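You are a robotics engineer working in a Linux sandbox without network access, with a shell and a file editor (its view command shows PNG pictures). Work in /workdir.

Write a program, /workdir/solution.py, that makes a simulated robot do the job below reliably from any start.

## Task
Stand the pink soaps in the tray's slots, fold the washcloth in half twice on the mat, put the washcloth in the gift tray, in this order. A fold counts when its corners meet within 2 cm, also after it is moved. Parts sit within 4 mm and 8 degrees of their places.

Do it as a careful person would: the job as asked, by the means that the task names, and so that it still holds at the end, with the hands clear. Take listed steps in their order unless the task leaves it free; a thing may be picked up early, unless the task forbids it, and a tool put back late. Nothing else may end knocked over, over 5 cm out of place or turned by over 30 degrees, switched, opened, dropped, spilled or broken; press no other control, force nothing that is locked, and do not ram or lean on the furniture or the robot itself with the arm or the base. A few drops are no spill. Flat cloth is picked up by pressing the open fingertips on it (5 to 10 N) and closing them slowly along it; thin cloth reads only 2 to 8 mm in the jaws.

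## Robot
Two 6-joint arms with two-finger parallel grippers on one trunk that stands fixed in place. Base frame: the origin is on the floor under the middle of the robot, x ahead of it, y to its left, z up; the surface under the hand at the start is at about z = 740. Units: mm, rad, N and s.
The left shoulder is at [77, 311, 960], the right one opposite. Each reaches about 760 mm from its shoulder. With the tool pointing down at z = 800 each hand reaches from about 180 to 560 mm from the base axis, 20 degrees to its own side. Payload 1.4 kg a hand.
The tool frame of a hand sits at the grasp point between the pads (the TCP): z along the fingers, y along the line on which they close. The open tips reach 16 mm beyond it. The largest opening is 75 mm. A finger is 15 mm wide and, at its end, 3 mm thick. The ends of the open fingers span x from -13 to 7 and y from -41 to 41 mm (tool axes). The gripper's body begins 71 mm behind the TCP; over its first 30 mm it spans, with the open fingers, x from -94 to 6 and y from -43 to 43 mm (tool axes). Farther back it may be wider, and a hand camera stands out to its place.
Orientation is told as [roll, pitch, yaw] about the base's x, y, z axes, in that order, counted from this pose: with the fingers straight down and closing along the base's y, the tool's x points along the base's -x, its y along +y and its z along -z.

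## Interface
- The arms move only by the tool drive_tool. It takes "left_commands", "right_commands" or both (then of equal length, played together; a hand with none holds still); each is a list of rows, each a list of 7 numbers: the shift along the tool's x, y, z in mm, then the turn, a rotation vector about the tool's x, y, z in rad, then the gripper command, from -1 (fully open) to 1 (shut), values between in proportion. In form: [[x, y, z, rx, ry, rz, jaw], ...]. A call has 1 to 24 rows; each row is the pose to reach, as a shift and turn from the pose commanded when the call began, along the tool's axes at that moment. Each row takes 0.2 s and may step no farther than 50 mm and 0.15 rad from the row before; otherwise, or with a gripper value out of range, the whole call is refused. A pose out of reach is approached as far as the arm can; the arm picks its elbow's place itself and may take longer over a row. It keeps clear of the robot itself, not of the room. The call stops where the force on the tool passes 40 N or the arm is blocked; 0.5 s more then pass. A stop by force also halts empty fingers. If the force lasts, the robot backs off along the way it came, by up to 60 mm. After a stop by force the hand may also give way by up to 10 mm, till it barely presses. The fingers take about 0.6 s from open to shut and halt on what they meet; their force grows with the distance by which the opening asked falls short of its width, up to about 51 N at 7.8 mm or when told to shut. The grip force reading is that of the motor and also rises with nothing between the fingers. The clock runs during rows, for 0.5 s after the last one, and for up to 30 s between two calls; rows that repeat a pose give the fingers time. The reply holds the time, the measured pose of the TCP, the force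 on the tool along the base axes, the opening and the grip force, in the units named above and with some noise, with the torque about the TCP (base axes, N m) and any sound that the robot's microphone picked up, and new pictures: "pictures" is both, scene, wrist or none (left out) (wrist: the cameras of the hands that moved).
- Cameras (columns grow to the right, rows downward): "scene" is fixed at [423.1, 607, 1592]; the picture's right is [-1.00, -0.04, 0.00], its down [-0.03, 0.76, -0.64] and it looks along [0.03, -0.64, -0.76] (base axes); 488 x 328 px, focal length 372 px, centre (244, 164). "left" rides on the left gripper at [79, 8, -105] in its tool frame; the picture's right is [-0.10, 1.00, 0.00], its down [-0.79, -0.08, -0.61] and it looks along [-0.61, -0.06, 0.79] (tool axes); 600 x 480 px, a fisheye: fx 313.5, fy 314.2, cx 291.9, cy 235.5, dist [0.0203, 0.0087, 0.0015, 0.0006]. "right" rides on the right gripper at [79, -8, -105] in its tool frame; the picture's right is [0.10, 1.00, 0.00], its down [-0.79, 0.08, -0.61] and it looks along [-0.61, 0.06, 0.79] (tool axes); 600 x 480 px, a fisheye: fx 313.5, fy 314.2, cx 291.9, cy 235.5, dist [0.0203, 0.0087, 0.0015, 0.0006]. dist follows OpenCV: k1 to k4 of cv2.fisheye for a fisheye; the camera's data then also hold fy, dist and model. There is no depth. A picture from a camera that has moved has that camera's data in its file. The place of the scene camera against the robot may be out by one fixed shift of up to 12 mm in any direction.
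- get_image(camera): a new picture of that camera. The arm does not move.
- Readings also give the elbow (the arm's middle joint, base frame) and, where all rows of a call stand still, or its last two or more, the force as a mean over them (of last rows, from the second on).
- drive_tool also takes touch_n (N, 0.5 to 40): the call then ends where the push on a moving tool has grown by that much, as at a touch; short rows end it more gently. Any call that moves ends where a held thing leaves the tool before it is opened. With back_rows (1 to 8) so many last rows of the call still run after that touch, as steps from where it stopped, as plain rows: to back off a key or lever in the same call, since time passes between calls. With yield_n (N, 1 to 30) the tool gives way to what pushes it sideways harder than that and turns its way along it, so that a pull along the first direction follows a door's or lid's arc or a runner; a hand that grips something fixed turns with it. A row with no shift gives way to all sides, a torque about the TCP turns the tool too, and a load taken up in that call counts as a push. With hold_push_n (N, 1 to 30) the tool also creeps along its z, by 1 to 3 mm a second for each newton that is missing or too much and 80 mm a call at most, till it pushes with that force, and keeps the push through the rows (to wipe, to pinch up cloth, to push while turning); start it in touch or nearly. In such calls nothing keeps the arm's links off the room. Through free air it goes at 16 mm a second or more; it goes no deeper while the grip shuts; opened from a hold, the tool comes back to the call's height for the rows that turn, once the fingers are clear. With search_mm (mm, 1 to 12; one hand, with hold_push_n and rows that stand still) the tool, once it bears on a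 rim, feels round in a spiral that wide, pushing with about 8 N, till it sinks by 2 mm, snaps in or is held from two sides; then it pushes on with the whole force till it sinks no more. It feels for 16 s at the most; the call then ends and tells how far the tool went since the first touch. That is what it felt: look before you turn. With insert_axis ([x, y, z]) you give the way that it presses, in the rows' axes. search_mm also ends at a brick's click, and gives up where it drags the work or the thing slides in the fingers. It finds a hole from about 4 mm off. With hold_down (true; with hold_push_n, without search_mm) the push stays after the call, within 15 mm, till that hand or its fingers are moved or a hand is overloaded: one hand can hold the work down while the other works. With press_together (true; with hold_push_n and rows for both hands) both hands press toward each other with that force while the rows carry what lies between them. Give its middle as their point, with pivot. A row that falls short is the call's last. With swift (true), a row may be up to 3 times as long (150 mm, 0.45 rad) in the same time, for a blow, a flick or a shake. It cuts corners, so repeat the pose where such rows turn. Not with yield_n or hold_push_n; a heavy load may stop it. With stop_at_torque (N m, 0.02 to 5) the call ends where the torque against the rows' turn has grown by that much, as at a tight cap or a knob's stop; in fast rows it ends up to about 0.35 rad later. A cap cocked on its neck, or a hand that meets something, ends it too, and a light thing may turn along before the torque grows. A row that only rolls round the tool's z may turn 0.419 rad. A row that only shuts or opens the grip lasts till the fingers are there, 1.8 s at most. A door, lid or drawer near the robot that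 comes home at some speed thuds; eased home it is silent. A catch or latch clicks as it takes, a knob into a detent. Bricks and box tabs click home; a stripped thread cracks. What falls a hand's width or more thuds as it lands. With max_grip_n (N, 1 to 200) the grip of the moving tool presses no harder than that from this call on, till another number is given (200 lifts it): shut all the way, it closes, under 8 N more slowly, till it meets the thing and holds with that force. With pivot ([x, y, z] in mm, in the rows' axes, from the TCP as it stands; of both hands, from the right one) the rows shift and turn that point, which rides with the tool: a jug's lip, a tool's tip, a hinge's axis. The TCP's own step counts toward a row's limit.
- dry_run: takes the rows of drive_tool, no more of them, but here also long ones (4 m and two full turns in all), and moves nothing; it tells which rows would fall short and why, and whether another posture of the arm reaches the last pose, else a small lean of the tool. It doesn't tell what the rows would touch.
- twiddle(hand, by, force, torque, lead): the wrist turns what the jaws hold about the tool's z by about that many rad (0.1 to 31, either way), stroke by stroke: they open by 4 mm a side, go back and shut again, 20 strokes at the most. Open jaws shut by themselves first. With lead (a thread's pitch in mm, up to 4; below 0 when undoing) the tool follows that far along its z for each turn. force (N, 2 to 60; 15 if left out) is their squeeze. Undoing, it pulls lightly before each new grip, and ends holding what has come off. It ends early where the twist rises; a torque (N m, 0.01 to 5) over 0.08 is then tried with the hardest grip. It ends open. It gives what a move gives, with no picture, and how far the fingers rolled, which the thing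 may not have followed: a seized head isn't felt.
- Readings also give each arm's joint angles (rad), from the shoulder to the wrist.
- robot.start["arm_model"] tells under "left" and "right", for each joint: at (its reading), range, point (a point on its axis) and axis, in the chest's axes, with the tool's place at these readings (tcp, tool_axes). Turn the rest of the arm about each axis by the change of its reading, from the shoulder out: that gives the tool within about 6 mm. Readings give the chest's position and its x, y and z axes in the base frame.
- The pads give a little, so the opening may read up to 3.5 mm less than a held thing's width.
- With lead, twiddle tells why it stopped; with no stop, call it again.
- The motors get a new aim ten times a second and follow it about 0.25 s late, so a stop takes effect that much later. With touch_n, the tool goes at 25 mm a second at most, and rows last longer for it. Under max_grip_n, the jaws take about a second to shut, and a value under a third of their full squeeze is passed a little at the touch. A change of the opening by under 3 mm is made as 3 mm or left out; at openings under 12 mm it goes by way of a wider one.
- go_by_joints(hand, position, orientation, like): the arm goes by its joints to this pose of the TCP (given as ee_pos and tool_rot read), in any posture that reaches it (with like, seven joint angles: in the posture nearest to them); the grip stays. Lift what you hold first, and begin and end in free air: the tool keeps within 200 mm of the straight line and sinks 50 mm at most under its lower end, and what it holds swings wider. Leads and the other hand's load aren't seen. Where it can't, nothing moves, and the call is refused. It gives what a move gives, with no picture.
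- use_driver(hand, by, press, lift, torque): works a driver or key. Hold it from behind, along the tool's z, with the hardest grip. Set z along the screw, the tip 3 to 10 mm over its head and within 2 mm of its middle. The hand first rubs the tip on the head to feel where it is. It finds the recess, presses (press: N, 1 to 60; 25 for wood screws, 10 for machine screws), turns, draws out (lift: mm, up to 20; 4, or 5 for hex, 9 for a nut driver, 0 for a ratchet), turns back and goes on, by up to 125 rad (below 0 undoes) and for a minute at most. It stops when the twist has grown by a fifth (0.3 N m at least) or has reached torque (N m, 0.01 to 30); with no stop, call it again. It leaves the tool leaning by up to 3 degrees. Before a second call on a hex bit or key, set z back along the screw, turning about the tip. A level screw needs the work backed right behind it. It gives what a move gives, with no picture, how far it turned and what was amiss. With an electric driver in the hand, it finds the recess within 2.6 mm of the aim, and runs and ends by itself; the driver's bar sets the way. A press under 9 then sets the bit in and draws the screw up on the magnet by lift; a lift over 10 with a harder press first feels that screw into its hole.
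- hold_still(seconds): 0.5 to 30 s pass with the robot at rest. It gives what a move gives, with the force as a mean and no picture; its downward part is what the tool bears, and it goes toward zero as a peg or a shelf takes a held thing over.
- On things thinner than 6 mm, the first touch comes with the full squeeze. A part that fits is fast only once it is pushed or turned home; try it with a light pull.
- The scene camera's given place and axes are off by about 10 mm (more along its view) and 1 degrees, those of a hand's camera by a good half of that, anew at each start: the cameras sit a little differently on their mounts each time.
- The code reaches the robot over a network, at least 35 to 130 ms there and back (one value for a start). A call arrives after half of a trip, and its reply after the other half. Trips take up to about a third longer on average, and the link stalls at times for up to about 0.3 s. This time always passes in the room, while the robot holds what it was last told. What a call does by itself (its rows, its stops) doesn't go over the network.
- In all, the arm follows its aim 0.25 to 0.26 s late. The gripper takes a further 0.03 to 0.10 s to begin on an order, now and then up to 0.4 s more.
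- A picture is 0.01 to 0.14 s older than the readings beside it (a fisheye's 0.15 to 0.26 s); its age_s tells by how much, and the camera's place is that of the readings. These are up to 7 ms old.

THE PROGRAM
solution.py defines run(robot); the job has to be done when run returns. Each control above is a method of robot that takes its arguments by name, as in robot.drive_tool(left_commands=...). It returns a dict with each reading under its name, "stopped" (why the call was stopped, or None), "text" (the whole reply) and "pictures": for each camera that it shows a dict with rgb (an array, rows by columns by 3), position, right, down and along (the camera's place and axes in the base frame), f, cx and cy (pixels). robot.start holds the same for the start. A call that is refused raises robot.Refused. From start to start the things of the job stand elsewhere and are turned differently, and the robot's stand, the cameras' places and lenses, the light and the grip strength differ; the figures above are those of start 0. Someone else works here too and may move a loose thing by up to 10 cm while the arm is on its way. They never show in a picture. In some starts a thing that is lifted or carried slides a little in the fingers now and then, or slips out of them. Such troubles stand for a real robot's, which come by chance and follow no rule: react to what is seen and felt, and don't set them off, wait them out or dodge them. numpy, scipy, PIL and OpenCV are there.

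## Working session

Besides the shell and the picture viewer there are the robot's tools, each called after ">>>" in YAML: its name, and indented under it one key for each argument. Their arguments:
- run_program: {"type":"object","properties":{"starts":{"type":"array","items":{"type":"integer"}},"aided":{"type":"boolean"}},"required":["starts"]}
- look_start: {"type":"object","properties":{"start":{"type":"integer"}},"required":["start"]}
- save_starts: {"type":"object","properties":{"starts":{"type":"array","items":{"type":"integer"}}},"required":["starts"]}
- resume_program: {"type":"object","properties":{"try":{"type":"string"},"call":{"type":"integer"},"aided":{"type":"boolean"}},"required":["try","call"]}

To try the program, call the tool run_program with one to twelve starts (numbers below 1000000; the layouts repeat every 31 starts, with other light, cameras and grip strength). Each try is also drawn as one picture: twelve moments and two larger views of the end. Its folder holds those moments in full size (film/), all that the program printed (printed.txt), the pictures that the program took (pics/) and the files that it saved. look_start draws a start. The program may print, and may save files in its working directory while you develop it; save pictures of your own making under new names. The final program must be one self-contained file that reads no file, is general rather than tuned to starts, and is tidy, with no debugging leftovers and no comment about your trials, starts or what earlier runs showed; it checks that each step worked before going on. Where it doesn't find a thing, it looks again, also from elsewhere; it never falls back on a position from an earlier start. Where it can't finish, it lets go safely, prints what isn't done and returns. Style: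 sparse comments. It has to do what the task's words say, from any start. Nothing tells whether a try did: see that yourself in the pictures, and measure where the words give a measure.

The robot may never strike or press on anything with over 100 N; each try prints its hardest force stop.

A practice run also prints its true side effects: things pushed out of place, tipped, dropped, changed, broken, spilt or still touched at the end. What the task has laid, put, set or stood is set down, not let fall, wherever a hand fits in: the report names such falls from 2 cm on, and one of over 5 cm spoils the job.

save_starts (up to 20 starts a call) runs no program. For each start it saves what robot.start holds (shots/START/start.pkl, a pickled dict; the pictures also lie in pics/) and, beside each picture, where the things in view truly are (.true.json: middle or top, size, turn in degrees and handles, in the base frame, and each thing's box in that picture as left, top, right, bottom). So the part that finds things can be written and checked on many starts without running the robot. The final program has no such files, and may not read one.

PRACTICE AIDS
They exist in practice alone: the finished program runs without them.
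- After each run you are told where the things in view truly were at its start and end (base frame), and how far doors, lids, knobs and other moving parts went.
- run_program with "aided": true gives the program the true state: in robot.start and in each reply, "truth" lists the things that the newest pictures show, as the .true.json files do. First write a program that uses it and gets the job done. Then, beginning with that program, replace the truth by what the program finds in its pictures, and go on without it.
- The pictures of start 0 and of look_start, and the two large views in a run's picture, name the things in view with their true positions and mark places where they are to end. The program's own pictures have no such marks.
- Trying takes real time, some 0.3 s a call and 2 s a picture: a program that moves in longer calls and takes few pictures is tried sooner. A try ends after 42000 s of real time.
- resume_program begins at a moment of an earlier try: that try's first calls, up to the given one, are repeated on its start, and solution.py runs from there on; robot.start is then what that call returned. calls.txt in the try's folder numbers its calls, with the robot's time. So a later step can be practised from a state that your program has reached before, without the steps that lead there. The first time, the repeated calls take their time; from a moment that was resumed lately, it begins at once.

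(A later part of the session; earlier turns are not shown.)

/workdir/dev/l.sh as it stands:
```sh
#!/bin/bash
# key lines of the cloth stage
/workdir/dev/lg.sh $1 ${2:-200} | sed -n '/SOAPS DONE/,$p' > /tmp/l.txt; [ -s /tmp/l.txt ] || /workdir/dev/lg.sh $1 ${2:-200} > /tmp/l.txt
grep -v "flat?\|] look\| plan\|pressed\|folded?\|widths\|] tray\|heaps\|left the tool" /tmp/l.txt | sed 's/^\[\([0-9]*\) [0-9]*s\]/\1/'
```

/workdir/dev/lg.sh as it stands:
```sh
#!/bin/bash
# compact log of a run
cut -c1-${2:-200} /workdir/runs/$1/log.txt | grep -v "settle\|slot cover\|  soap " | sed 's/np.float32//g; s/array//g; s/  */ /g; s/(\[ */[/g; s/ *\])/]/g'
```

```bash
cd /workdir; for s in 6 11; do echo "=== $s"; dev/l.sh 053_start$s 175 | grep -v "settle\|tray?"; done
```

```text
=== 6
195 SOAPS DONE
205 SPREAD [[430.34, 38.], [344.69, -80.49]]
214 shut (4.0, [-0.73, 1.02]) (4.6, [0.97, 2.19]) C (456,-72,3) (531,-156,3) (329,-57,2) (427,50,7) span 231
218 led (4.0, [0.88, -22.89, 5.52]) (4.4, [-0.81, 18.6 , 9.67]) C (354,91,9) (346,-183,9) (568,-102,32) (552,66,17) span 323
230 SPREAD [[372.78, 66.92], [369.61, -162.3]]
243 shut (2.6, [4.18, -3.18]) (5.3, [2.23, 1.05]) C (-74,91,15) (-76,-147,6) (57,-152,9) (102,116,12) span 318
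247 led (2.4, [-1.28, -8.77, 3.84]) (5.1, [0.46, 7.37, 4.45]) C (132,110,28) (123,-115,14) (-101,-159,3) (-114,117,1) span 356
260 FLAT C (136,136,8) (135,-136,8) (-139,-136,3) (-137,140,1) span 388
261 FOLD 1 -1.00 C (136,136,8) (135,-136,8) (-139,-136,3) (-137,140,1) span 388
282 shut (6.6, [-4.77, -0.47]) (7.3, [-4.26, 0.29]) C (118,140,8) (117,-134,9) (-127,-138,3) (-127,140,2) span 370
286 led (3.5, [-1. , -1.23, 3.4]) (4.0, [-5.83, -0.39, 2.48]) C (-132,102,3) (-149,-174,3) (-151,-177,8) (-136,99,10) span 280
298 HALF [405.88 -89.86 0. -1. ] C (-62,-141,3) (-64,135,3) (-65,139,8) (-66,-138,9) span 280
304 seen [-67.5 140.1] [-62.9 140.1] ledges -0.0 0.0 true (-64,135,3) (-65,139,8)
311 seen [ -69.3 -138.2] [ -63.9 -139.5] ledges -0.0 1.3 true (-62,-141,3) (-66,-138,9)
321 stroked [-20. -92.] [ 0. -17.] short [ 1.2 -2.09] z 6.76 [ -7.6 -10.1 3.1] C (-62,-141,3) (-64,135,3) (-67,133,8) (-65,-143,9) span 278
328 seen [-68.8 133.1] [-63.4 136.9] ledges -0.0 3.8 true (-64,135,3) (-67,132,8)
335 seen [ -65.7 -143.7] [ -63.1 -143.7] ledges -0.0 -0.0 true (-62,-141,3) (-65,-145,8)
345 stroked [-20. -92.] [ 0. -11.] short [ 1.04 -1.46] z 6.20 [-3.8 -6.4 2.8] C (-62,-141,3) (-64,135,3) (-69,123,8) (-63,-153,4) span 288
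349 seen [-71. 125.1] [-65.9 137.4] ledges -0.0 12.3 true (-64,135,3) (-69,123,8)
356 seen [ -64.5 -153.4] [ -63.6 -153.4] ledges -0.0 -0.0 true (-62,-141,3) (-63,-153,3)
366 stroked [-20. 92.] [11. 2.] short [ 4.85 -0.27] z 6.74 [-7.3 -0.5 4.5] C (-62,-141,3) (-64,135,3) (-64,126,9) (-64,-151,5) span 286
370 seen [-68.8 125.3] [-67.9 136.2] ledges -0.0 10.9 true (-64,135,3) (-65,126,9)
377 seen [ -68. -152.5] [ -63.1 -152.5] ledges -0.0 -0.0 true (-62,-141,3) (-64,-151,5)
386 stroked [-20. -92.] [11. -0.] short [4.42 1.83] z 6.70 [-6.7 2.5 3.8] C (-62,-141,3) (-64,135,3) (-66,126,8) (-63,-151,5) span 286
391 seen [-66.5 127. ] [-64.9 137.6] ledges -0.0 10.7 true (-64,135,3) (-66,126,8)
398 seen [ -66.5 -150.4] [ -62.4 -150.4] ledges -0.0 -0.0 true (-62,-141,3) (-63,-151,5)
399 FOLD 2 [409.69 -89.73 -0. -1. ] 1.50 C (-67,-140,3) (-68,136,3) (-70,127,8) (-68,-150,5) span 286
406 shut (6.6, [6.71, 3.63]) C (-67,-140,3) (-36,126,3) (-44,123,28) (-68,-148,7) span 276
409 led (6.6, [1.03, -0.87, 1.74]) C (-67,-140,3) (-40,-57,25) (-60,-100,70) (-68,-148,6) span 95
421 QUARTER [406.62 -17.76 -0.04 -1. ] C (-66,-66,3) (-65,-57,26) (-67,-66,19) (-68,-74,7) span 17
428 seen [-64.5 -57. ] [-66.4 -73.6] [-69.6 -72.6] [-69.4 -72.9] true (-66,-66,3) (-68,-74,7) (-67,-66,19) (-65,-57,26)
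428 spread 16.7
438 stroked [-24. -23.] [ -4. -18.] short [ 1.1 -0.95] z 15.37 [-5. -7.3 1.7] C (-66,-66,3) (-67,-70,29) (-68,-79,22) (-67,-84,3) span 18
446 seen [-68.2 -74.2] [-66.9 -82.6] [-69.4 -83.9] [-69.1 -84.1] true (-66,-66,3) (-66,-84,3) (-67,-80,19) (-68,-71,26)
446 spread 10.0
457 STOW C (-66,-66,3) (-68,-71,26) (-67,-80,19) (-66,-84,3) span 18
464 shut (11.0, [-2.67, 12.2]) C (-58,-47,21) (-59,-51,46) (-55,-57,31) (-51,-61,16) span 16
468 led (9.9, [0.06, 1.33, 8.36]) C (147,308,28) (144,310,57) (146,306,45) (157,300,26) span 17
479 IN TRAY [ 583.41 -385.15 5.75 -1. ] C (-56,-60,8) (-71,-60,28) (-71,-60,21) (-69,-66,8) span 15
485 seen [-70.8 -59.6] [-64.1 -66.4] [-68.6 -67.4] [-68.6 -67.4] true (-56,-60,8) (-69,-66,8) (-71,-60,21) (-71,-60,28)
485 spread 9.5
486 CLOTH DONE C (-56,-60,8) (-71,-60,28) (-71,-60,21) (-69,-66,8) span 15
=== 11
183 SOAPS DONE
193 SPREAD [[331.16, 81.6], [405.09, -97.51]]
201 shut (4.1, [-2.64, 2.42]) (6.2, [0.54, -0.92]) C (358,-32,3) (411,-98,4) (224,-25,3) (336,81,9) span 201
205 led (3.9, [-0.21, 0.44, 7.71]) (6.0, [-0.7 , 1.04, 6.94]) C (451,129,2) (447,-43,19) (425,166,1) (655,76,29) span 247
217 SPREAD [[444.12, 142.14], [441.59, -53.5]]
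227 shut (4.8, [-2.42, -0.64]) (4.1, [-1.08, -1.42]) C (-28,-27,2) (127,-125,36) (-51,-33,3) (110,128,29) span 254
231 led (4.6, [-12.53, -1.65, -0.01]) (3.4, [13.88, 1.66, 9.78]) C (-83,-112,4) (85,-248,52) (120,-35,13) (-89,12,1) span 313
243 SPREAD [[448.44, 176.26], [506.03, -13.91]]
251 shut (4.1, [-7.3 , -7.81]) (2.7, [2. , -1.96]) C (-64,-23,2) (143,-119,3) (122,90,20) (-100,65,1) span 304
255 led (4.1, [-15.22, -10.83, 3.45]) (2.5, [12.69, 6.4 , 18.94]) C (-163,227,1) (-106,-43,4) (132,25,44) (54,231,8) span 358
268 FLAT C (-136,136,1) (-138,-140,4) (137,-134,7) (135,139,1) span 390
269 FOLD 1 1.00 C (-136,136,1) (-138,-140,4) (137,-134,7) (135,139,1) span 390
281 shut (3.4, [2.88, -1.1]) (6.6, [1.1, 2.4]) C (-123,138,1) (-125,-138,4) (121,-138,7) (120,137,1) span 369
285 led (3.4, [-5.83, 2.53, 4.6]) (3.5, [-1.17, 1.16, 2.77]) C (-55,-37,9) (38,-299,12) (40,-297,3) (-50,-33,4) span 279
298 HALF [406.34 -6.52 5.52 1. ] C (-67,137,9) (-67,-141,12) (-63,-139,3) (-62,138,4) span 279
305 seen [-68. 137.7] [-59.9 138.5] ledges -0.0 0.8 true (-62,138,4) (-67,137,9)
312 seen [ -68.5 -140.7] [ -61.4 -140.7] ledges -0.0 -0.0 true (-63,-139,3) (-67,-141,12)
320 stroked [-20. -92.] [ 0. -15.] short [-0.06 -0.42] z 7.36 [ 3.2 1.8 -0.4] C (-69,132,8) (-67,-146,11) (-63,-139,3) (-62,138,6) span 285
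325 seen [-67.7 132.4] [-59.1 138.9] ledges -0.3 6.5 true (-62,138,6) (-69,132,8)
332 seen [ -67.9 -145.5] [ -60.4 -145.5] ledges -0.0 -0.0 true (-63,-139,3) (-67,-146,11)
340 stroked [-20. -92.] [ 0. -8.] short [-0.07 -1.37] z 7.30 [ 3.3 2.1 -0.6] C (-70,128,7) (-65,-151,11) (-63,-139,3) (-62,138,6) span 289
345 seen [-68.6 128. ] [-59.4 137.8] ledges -0.0 9.8 true (-62,138,6) (-70,128,7)
352 seen [ -67. -148.7] [ -59.4 -148.7] ledges -0.0 -0.0 true (-63,-139,3) (-66,-150,11)
362 stroked [-20. 92.] [16. -2.] short [4.04 1.66] z 6.26 [-9.5 6.5 4.5] C (-63,126,9) (-66,-149,11) (-63,-139,3) (-61,138,6) span 286
366 seen [-62.6 128.2] [-59.1 139.7] ledges -0.0 11.5 true (-62,138,6) (-64,126,9)
373 seen [ -68. -148.5] [ -60.6 -148.5] ledges -0.0 -0.0 true (-63,-139,3) (-66,-149,11)
381 stroked [-20. -92.] [14. 1.] short [0.47 0.96] z 7.23 [-3.8 -0.6 2.3] C (-65,126,9) (-56,-147,11) (-62,-138,3) (-62,138,6) span 286
386 seen [-64.2 127.1] [-59.1 138.5] ledges -0.0 11.4 true (-62,138,6) (-66,126,9)
390 seen [ -58.3 -148.2] [ -62.5 -148.2] ledges 4.1 -0.0 true (-62,-138,3) (-56,-149,11)
391 FOLD 2 [412.5 -11.41 5.52 1. ] 0.18 C (-73,125,9) (-65,-149,11) (-71,-138,3) (-69,138,6) span 287
398 shut (6.9, [-0.2 , -8.11]) C (-45,120,32) (-67,-147,11) (-71,-138,3) (-37,126,3) span 275
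401 led (6.7, [0.15, 1.19, 2.3]) C (-55,-77,66) (-67,-148,11) (-71,-138,3) (-42,-54,30) span 97
413 QUARTER [359.14 -56.58 5.53 1. ] C (-63,-68,18) (-60,-78,11) (-64,-69,3) (-61,-60,23) span 18
419 seen [-65.2 -60.2] [-64.6 -65.1] [-64.9 -70.9] [-61.9 -79.1] true (-64,-69,3) (-60,-78,11) (-63,-68,18) (-61,-60,23)
419 spread 19.2
428 stroked [-22. -24.] [ 2. -14.] short [ 0.69 -0.91] z 16.28 [2.6 3.8 0.5] C (-61,-72,21) (-60,-78,12) (-64,-69,3) (-59,-70,27) span 10
435 seen [-61.4 -66.5] [-62.1 -66.1] [-60.1 -76.1] [-59.9 -76.1] true (-64,-69,3) (-60,-78,11) (-62,-72,18) (-61,-68,24)
435 spread 10.2
446 STOW C (-62,-72,18) (-60,-78,11) (-64,-69,3) (-61,-68,24) span 10
453 shut (12.0, [-8.2 , -8.08]) C (-50,-55,20) (-40,-56,10) (-46,-62,3) (-54,-46,36) span 18
457 led (11.2, [6.26, 1.22, 12.33]) C (256,51,32) (260,60,16) (260,55,8) (246,49,45) span 18
468 IN TRAY [ 622.26 -146.88 0.14 1. ] C (-68,-61,19) (-63,-61,13) (-64,-65,8) (-66,-60,25) span 5
474 seen [-66.1 -62.9] [-64.6 -65.4] [-65.6 -65.9] [-64.6 -66.4] true (-64,-65,8) (-63,-61,13) (-68,-61,19) (-66,-60,25)
474 spread 3.8
475 CLOTH DONE C (-68,-61,19) (-63,-61,13) (-64,-65,8) (-66,-60,25) span 5
```

```bash
cd /workdir; for s in 9 12; do echo "=== $s"; dev/l.sh 053_start$s 175 | grep -v "settle\|tray?"; done; grep -h "tray?" runs/053*/log.txt | awk '{printf "%s ",$4}'
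```

```text
=== 9
268 SOAPS DONE
278 SPREAD [[422.23, 137.83], [335.98, 19.63]]
286 shut (6.0, [1.51, 2.34]) (6.5, [4.4 , 0.94]) C (448,27,3) (523,-57,3) (336,40,12) (424,143,9) span 223
291 led (4.0, [-1.79, -17.08, 8.04]) (4.5, [-2.17, 19.37, 10.]) C (337,211,5) (342,-65,6) (584,6,37) (573,191,28) span 345
304 FLAT C (-138,138,5) (-138,-138,6) (133,-139,5) (138,135,5) span 388
305 FOLD 1 1.00 C (-138,138,5) (-138,-138,6) (133,-139,5) (138,135,5) span 388
307 SURPRISE the washcloth is no longer where it was
318 FLAT C (-137,138,5) (-137,-138,6) (134,-139,5) (139,135,5) span 388
319 FOLD 1 1.00 C (-137,138,5) (-137,-138,6) (134,-139,5) (139,135,5) span 388
322 SURPRISE the washcloth is no longer where it was
333 FLAT C (-136,138,5) (-137,-138,6) (134,-140,5) (140,134,5) span 388
334 FOLD 1 1.00 C (-136,138,5) (-137,-138,6) (134,-140,5) (140,134,5) span 388
337 SURPRISE the washcloth is no longer where it was
346 SPREAD [[357.69, 187.5], [363.05, -43.92]]
354 shut (4.2, [0.07, -3.6]) (3.5, [-3.72, -2.38]) C (-99,94,9) (-103,-137,13) (151,-153,5) (152,121,5) span 362
358 led (2.5, [-3.81, -1.57, 1.91]) (3.2, [-1.47, 1.75, 4.27]) C (107,122,14) (111,-120,25) (-143,-130,3) (-131,148,3) span 362
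370 FLAT C (137,139,6) (139,-132,6) (-138,-139,3) (-137,139,3) span 391
371 FOLD 1 1.00 C (137,139,6) (139,-132,6) (-138,-139,3) (-137,139,3) span 391
373 SURPRISE the washcloth is no longer where it was
383 FLAT C (138,139,6) (140,-132,6) (-137,-139,3) (-135,139,3) span 391
384 FOLD 1 1.00 C (138,139,6) (140,-132,6) (-137,-139,3) (-135,139,3) span 391
386 SURPRISE the washcloth is no longer where it was
396 FLAT C (137,139,6) (139,-132,6) (-138,-139,3) (-136,139,3) span 391
397 FOLD 1 1.00 C (137,139,6) (139,-132,6) (-138,-139,3) (-136,139,3) span 391
399 SURPRISE the washcloth is no longer where it was
409 SPREAD [[350.25, 214.71], [343.02, -17.17]]
421 shut (4.0, [10.57, -3.8]) (2.5, [0.28, -0.45]) C (135,142,5) (133,-133,5) (-121,-106,13) (-95,130,5) span 356
425 led (4.0, [-2.63, -4.74, 3.13]) (2.5, [-0.68, 4.41, 4.54]) C (-124,155,2) (-137,-121,3) (113,-116,27) (99,116,14) span 361
437 FLAT C (-133,138,2) (-136,-138,3) (140,-133,6) (136,138,13) span 387
438 FOLD 1 1.00 C (-133,138,2) (-136,-138,3) (140,-133,6) (136,138,13) span 387
440 SURPRISE the washcloth is no longer where it was
451 FLAT C (-134,139,2) (-138,-137,3) (138,-133,6) (134,138,13) span 387
452 FOLD 1 1.00 C (-134,139,2) (-138,-137,3) (138,-133,6) (134,138,13) span 387
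454 SURPRISE the washcloth is no longer where it was
465 FLAT C (-134,139,2) (-138,-137,3) (138,-133,6) (134,138,13) span 387
466 FOLD 1 1.00 C (-134,139,2) (-138,-137,3) (138,-133,6) (134,138,13) span 387
468 SURPRISE the washcloth is no longer where it was
477 SPREAD [[358. , 221.33], [350.63, -9.08]]
489 shut (3.8, [11.58, -3.76]) (5.0, [-1.99, -2.85]) C (-86,137,3) (-116,-101,7) (138,-126,5) (140,147,11) span 356
493 led (3.5, [-1.05, -6.3 , 4.35]) (4.2, [-1.55, 5.55, 3.4]) C (102,114,14) (116,-112,21) (-138,-111,3) (-114,163,1) span 359
505 FLAT C (132,141,10) (137,-128,9) (-138,-135,3) (-135,140,1) span 386
506 FOLD 1 1.00 C (132,141,10) (137,-128,9) (-138,-135,3) (-135,140,1) span 386
509 SURPRISE the washcloth is no longer where it was
520 FLAT C (133,139,10) (137,-129,9) (-138,-136,3) (-134,138,1) span 386
521 FOLD 1 1.00 C (133,139,10) (137,-129,9) (-138,-136,3) (-134,138,1) span 386
523 SURPRISE the washcloth is no longer where it was
534 FLAT C (135,138,10) (138,-130,9) (-137,-136,3) (-132,139,1) span 386
535 FOLD 1 1.00 C (135,138,10) (138,-130,9) (-137,-136,3) (-132,139,1) span 386
538 SURPRISE the washcloth is no longer where it was
548 SPREAD [[366.83, 230.11], [348.07, 1.4]]
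560 shut (4.0, [11.89, -4.46]) (4.5, [-0.56, -0.08]) C (150,147,8) (135,-124,9) (-114,-90,4) (-77,147,3) span 354
564 led (4.0, [-2.31, -9.57, 4.06]) (4.0, [-0.44, 8.83, 6.5]) C (-103,176,2) (-136,-96,6) (112,-112,20) (98,111,12) span 360
576 FLAT C (-135,139,2) (-138,-134,6) (137,-135,9) (132,137,13) span 387
577 FOLD 1 1.00 C (-135,139,2) (-138,-134,6) (137,-135,9) (132,137,13) span 387
598 shut (3.8, [-0.22, -1.62]) (6.8, [-0.61, 0.79]) C (-120,141,2) (-128,-133,6) (119,-137,8) (115,137,12) span 367
602 led (3.8, [-8.13, 2.11, 3.95]) (3.5, [-7.04, 4.02, 2.41]) C (12,88,5) (-164,-125,10) (-160,-132,2) (17,83,1) span 279
614 HALF [442.42 60.5 5.46 1. ] C (-65,136,5) (-60,-139,10) (-51,-141,2) (-58,137,1) span 278
622 seen [-64.3 137. ] [-63.1 137. ] ledges -0.0 0.0 true (-58,137,1) (-65,136,5)
629 seen [ -60. -140.9] [ -52.6 -141.3] ledges -0.0 0.4 true (-51,-141,2) (-60,-139,10)
638 stroked [-20. -92.] [ 0. -16.] short [ 0.01 -1.47] z 7.07 [ 4.9 -1.1 0.1] C (-67,131,5) (-59,-144,9) (-51,-143,2) (-58,135,2) span 280
645 seen [-66.9 132.3] [-64.4 133.4] ledges -0.0 1.1 true (-58,135,1) (-67,131,5)
652 seen [ -57.8 -145.1] [ -53.6 -145.1] ledges -0.0 -0.0 true (-51,-143,2) (-59,-144,8)
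661 stroked [-20. -92.] [ 0. -14.] short [ 0.13 -0.36] z 6.97 [ 5.3 -1. 0.7] C (-72,121,4) (-58,-153,6) (-51,-143,2) (-58,135,2) span 289
665 seen [-73.1 121.5] [-60.4 133.5] ledges -0.0 12.0 true (-58,135,2) (-72,121,3)
672 seen [ -57.5 -156.5] [ -53.4 -156.5] ledges -0.0 -0.0 true (-51,-143,1) (-58,-153,6)
682 stroked [-20. 92.] [20. 1.] short [4.99 2.08] z 6.42 [-7.8 4.5 4.1] C (-65,119,8) (-60,-151,7) (-51,-143,1) (-58,135,2) span 286
686 seen [-67.6 122.2] [-59.1 133.7] ledges 0.2 11.5 true (-58,135,2) (-65,121,7)
693 seen [ -58.3 -150.4] [ -55.4 -150.4] ledges -0.0 -0.0 true (-51,-143,1) (-59,-150,7)
703 stroked [-20. 92.] [15. 1.] short [5.47 1.63] z 6.60 [-7.7 4.6 4.2] C (-59,120,10) (-60,-149,8) (-51,-143,1) (-57,134,3) span 283
707 seen [-54.1 126.9] [-59.8 135.8] ledges 5.7 8.9 true (-57,134,2) (-55,125,9)
714 seen [ -59.3 -146.6] [ -54.1 -146.6] ledges -0.0 -0.0 true (-51,-143,1) (-60,-146,8)
715 FOLD 2 [449.25 50.4 5.47 1. ] -4.01 C (-67,127,9) (-73,-144,8) (-63,-141,1) (-69,136,2) span 280
724 shut (7.5, [2.03, 2.03]) C (-54,126,19) (-74,-140,8) (-63,-141,2) (-50,133,3) span 274
727 led (7.2, [2.94, -1.76, 5.45]) C (-58,-67,42) (-73,-140,8) (-63,-141,2) (-46,-51,28) span 93
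740 QUARTER [391.56 3.54 5.51 1. ] C (-54,-78,18) (-71,-63,9) (-61,-64,2) (-59,-64,30) span 23
746 seen [-55.6 -66.5] [-67.6 -62.6] [-71.1 -64.1] [-52.6 -79.9] true (-61,-64,2) (-71,-63,9) (-54,-78,18) (-59,-64,30)
746 spread 24.3
746 TROUBLE would unfold
=== 12
268 SOAPS DONE
278 SPREAD [[332.12, 135.58], [404.79, -54.77]]
286 shut (5.1, [-0.81, 7.18]) (4.8, [-0.14, -0.15]) C (388,30,3) (408,-54,5) (236,6,3) (341,141,8) span 206
290 led (2.7, [0.54, 1.8 , 2.82]) (4.8, [-0.88, -2.16, 5.64]) C (392,82,31) (529,-12,14) (331,88,3) (536,230,24) span 249
302 SPREAD [[520.94, 214.19], [360.27, 83.97]]
311 shut (4.8, [-10.07, 0.62]) (3.7, [0.4 , 1.53]) C (-27,-27,17) (127,-139,5) (-61,-12,3) (101,112,29) span 252
316 led (2.4, [-1.26, -17.7 , 7.63]) (2.4, [-2.24, 23.59, 12.82]) C (-82,112,1) (-125,-117,10) (114,-80,29) (104,108,48) span 321
327 SPREAD [[342.8 , 192.31], [311.98, 13.77]]
335 shut (4.1, [-3.09, -1.8]) (4.4, [-4.48, -4.02]) C (-71,82,5) (-108,-98,16) (149,-89,4) (147,125,1) span 339
339 led (4.1, [-0.45, -1.87, 2.59]) (4.1, [-3.58, 2.4 , 4.05]) C (132,118,17) (129,-118,27) (-125,-125,3) (-114,152,4) span 363
352 FLAT C (136,134,11) (141,-134,5) (-134,-137,3) (-136,140,4) span 391
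353 FOLD 1 1.00 C (136,134,11) (141,-134,5) (-134,-137,3) (-136,140,4) span 391
373 shut (3.7, [1.76, -2.03]) (7.5, [-0.65, 1.84]) C (115,136,12) (122,-135,5) (-119,-138,3) (-121,138,4) span 366
377 led (3.7, [-10.19, 4.49, 2.57]) (5.8, [-5.18, 3.98, 0.66]) C (29,70,3) (-156,-136,6) (-156,-143,9) (18,75,10) span 282
389 HALF [405.82 41.49 5.56 1. ] C (-52,142,3) (-67,-133,7) (-63,-138,9) (-64,140,9) span 281
397 seen [-64.6 139.1] [-57.9 141.4] ledges -0.0 2.4 true (-52,142,3) (-64,140,9)
401 seen [ -63.1 -139.8] [ -66.2 -139.8] ledges 3.1 -0.0 true (-67,-133,7) (-63,-138,9)
410 stroked [-20. -92.] [ -2. -13.] short [-0.67 -0.79] z 8.72 [ 4.1 4.5 -0.2] C (-52,142,3) (-67,-134,7) (-64,-139,11) (-65,136,9) span 282
416 seen [-67.5 135. ] [-53.4 141.4] ledges -0.0 6.4 true (-52,142,3) (-65,136,9)
424 seen [ -64.5 -143.8] [ -68.1 -143.8] ledges 1.5 -0.0 true (-67,-134,6) (-64,-141,9)
433 stroked [-20. -92.] [-3. -8.] short [-0.41 -1.86] z 8.34 [4.7 3.4 0.2] C (-52,142,3) (-68,-134,5) (-65,-142,9) (-67,132,10) span 284
438 seen [-67.6 132.8] [-52.4 142.8] ledges -0.0 10.1 true (-52,142,3) (-67,132,10)
445 seen [ -66.1 -144.9] [ -68.1 -144.9] ledges 0.6 -0.0 true (-68,-134,5) (-65,-142,9)
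455 stroked [-20. 92.] [23. -1.] short [3.83 1.69] z 6.76 [-6.3 3.9 3.6] C (-50,142,3) (-68,-134,5) (-65,-142,9) (-51,129,13) span 284
459 seen [-52.2 128.5] [-50.4 140.1] ledges -0.1 11.6 true (-49,141,3) (-51,130,13)
466 seen [ -66.5 -142. ] [ -68.4 -142. ] ledges 0.3 -0.0 true (-68,-134,5) (-65,-142,9)
467 FOLD 2 [414.51 36.97 5.5 1. ] -4.41 C (-67,135,3) (-70,-140,5) (-66,-148,9) (-68,124,13) span 283
475 shut (8.8, [2.08, 1.59]) C (-49,133,12) (-70,-140,6) (-68,-147,10) (-62,117,34) span 280
478 led (8.2, [2.79, -2.81, 1.79]) C (-50,-56,35) (-70,-140,6) (-68,-145,11) (-59,-100,61) span 90
490 QUARTER [365.36 -10.99 5.58 1. ] C (-63,-49,31) (-73,-67,5) (-73,-71,10) (-68,-59,17) span 24
496 seen [-62. -51.9] [-73.6 -65.4] [-73.1 -73.6] [-71.9 -74.9] true (-73,-67,5) (-73,-71,10) (-68,-59,17) (-63,-49,31)
496 spread 25.0
504 stroked [-25. -19.] [-12. -20.] short [-0.1 -0.31] z 17.44 [2.1 0. 0.3] C (-70,-62,35) (-73,-67,5) (-73,-76,9) (-73,-76,18) span 15
511 seen [-70.3 -67.1] [-72.9 -67.1] [-71.4 -78.6] [-71.6 -78.6] true (-73,-67,4) (-73,-76,8) (-73,-76,15) (-73,-63,32)
511 spread 11.6
522 STOW C (-73,-63,32) (-73,-67,4) (-73,-76,8) (-73,-76,15) span 13
529 shut (12.6, [-6.79, -5.26]) C (-69,-3,57) (-54,-53,12) (-50,-60,11) (-54,-61,26) span 61
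533 led (11.9, [-3.28, 1.61, 3.89]) C (149,-79,67) (147,-130,21) (148,-137,20) (147,-139,34) span 60
544 IN TRAY [ 464.27 -221.05 -1.01 1. ] C (-69,-59,37) (-69,-64,9) (-66,-77,10) (-69,-74,18) span 18
550 seen [-68.4 -63.2] [-66.1 -62.6] [-67.4 -77.9] [-64.6 -80.1] true (-69,-64,9) (-66,-77,10) (-69,-74,18) (-69,-59,37)
550 spread 17.6
550 TROUBLE would unfold
16.75 None None None None 16.06 7.52 None None None None None 7.32 None None None None 8.67 None None None None None None None None None None None None None None None None None None None 
```

```bash
cd /workdir; wc -l src/*.py; ls runs 2>/dev/null | tail -8; ls
```

```text
   206 src/a_geometry.py
   495 src/b_vision.py
   520 src/c_robot.py
   336 src/d_soaps.py
   189 src/e_cloth_sight.py
   207 src/f_cloth_plan.py
   392 src/g_cloth.py
    20 src/h_main.py
  2365 total
052_start17
052_start2
052_start29
052_start5
053_start11
053_start12
053_start6
053_start9
ck
dev
exp
old
out
pics
runs
shots
solution.py
src
start0
```

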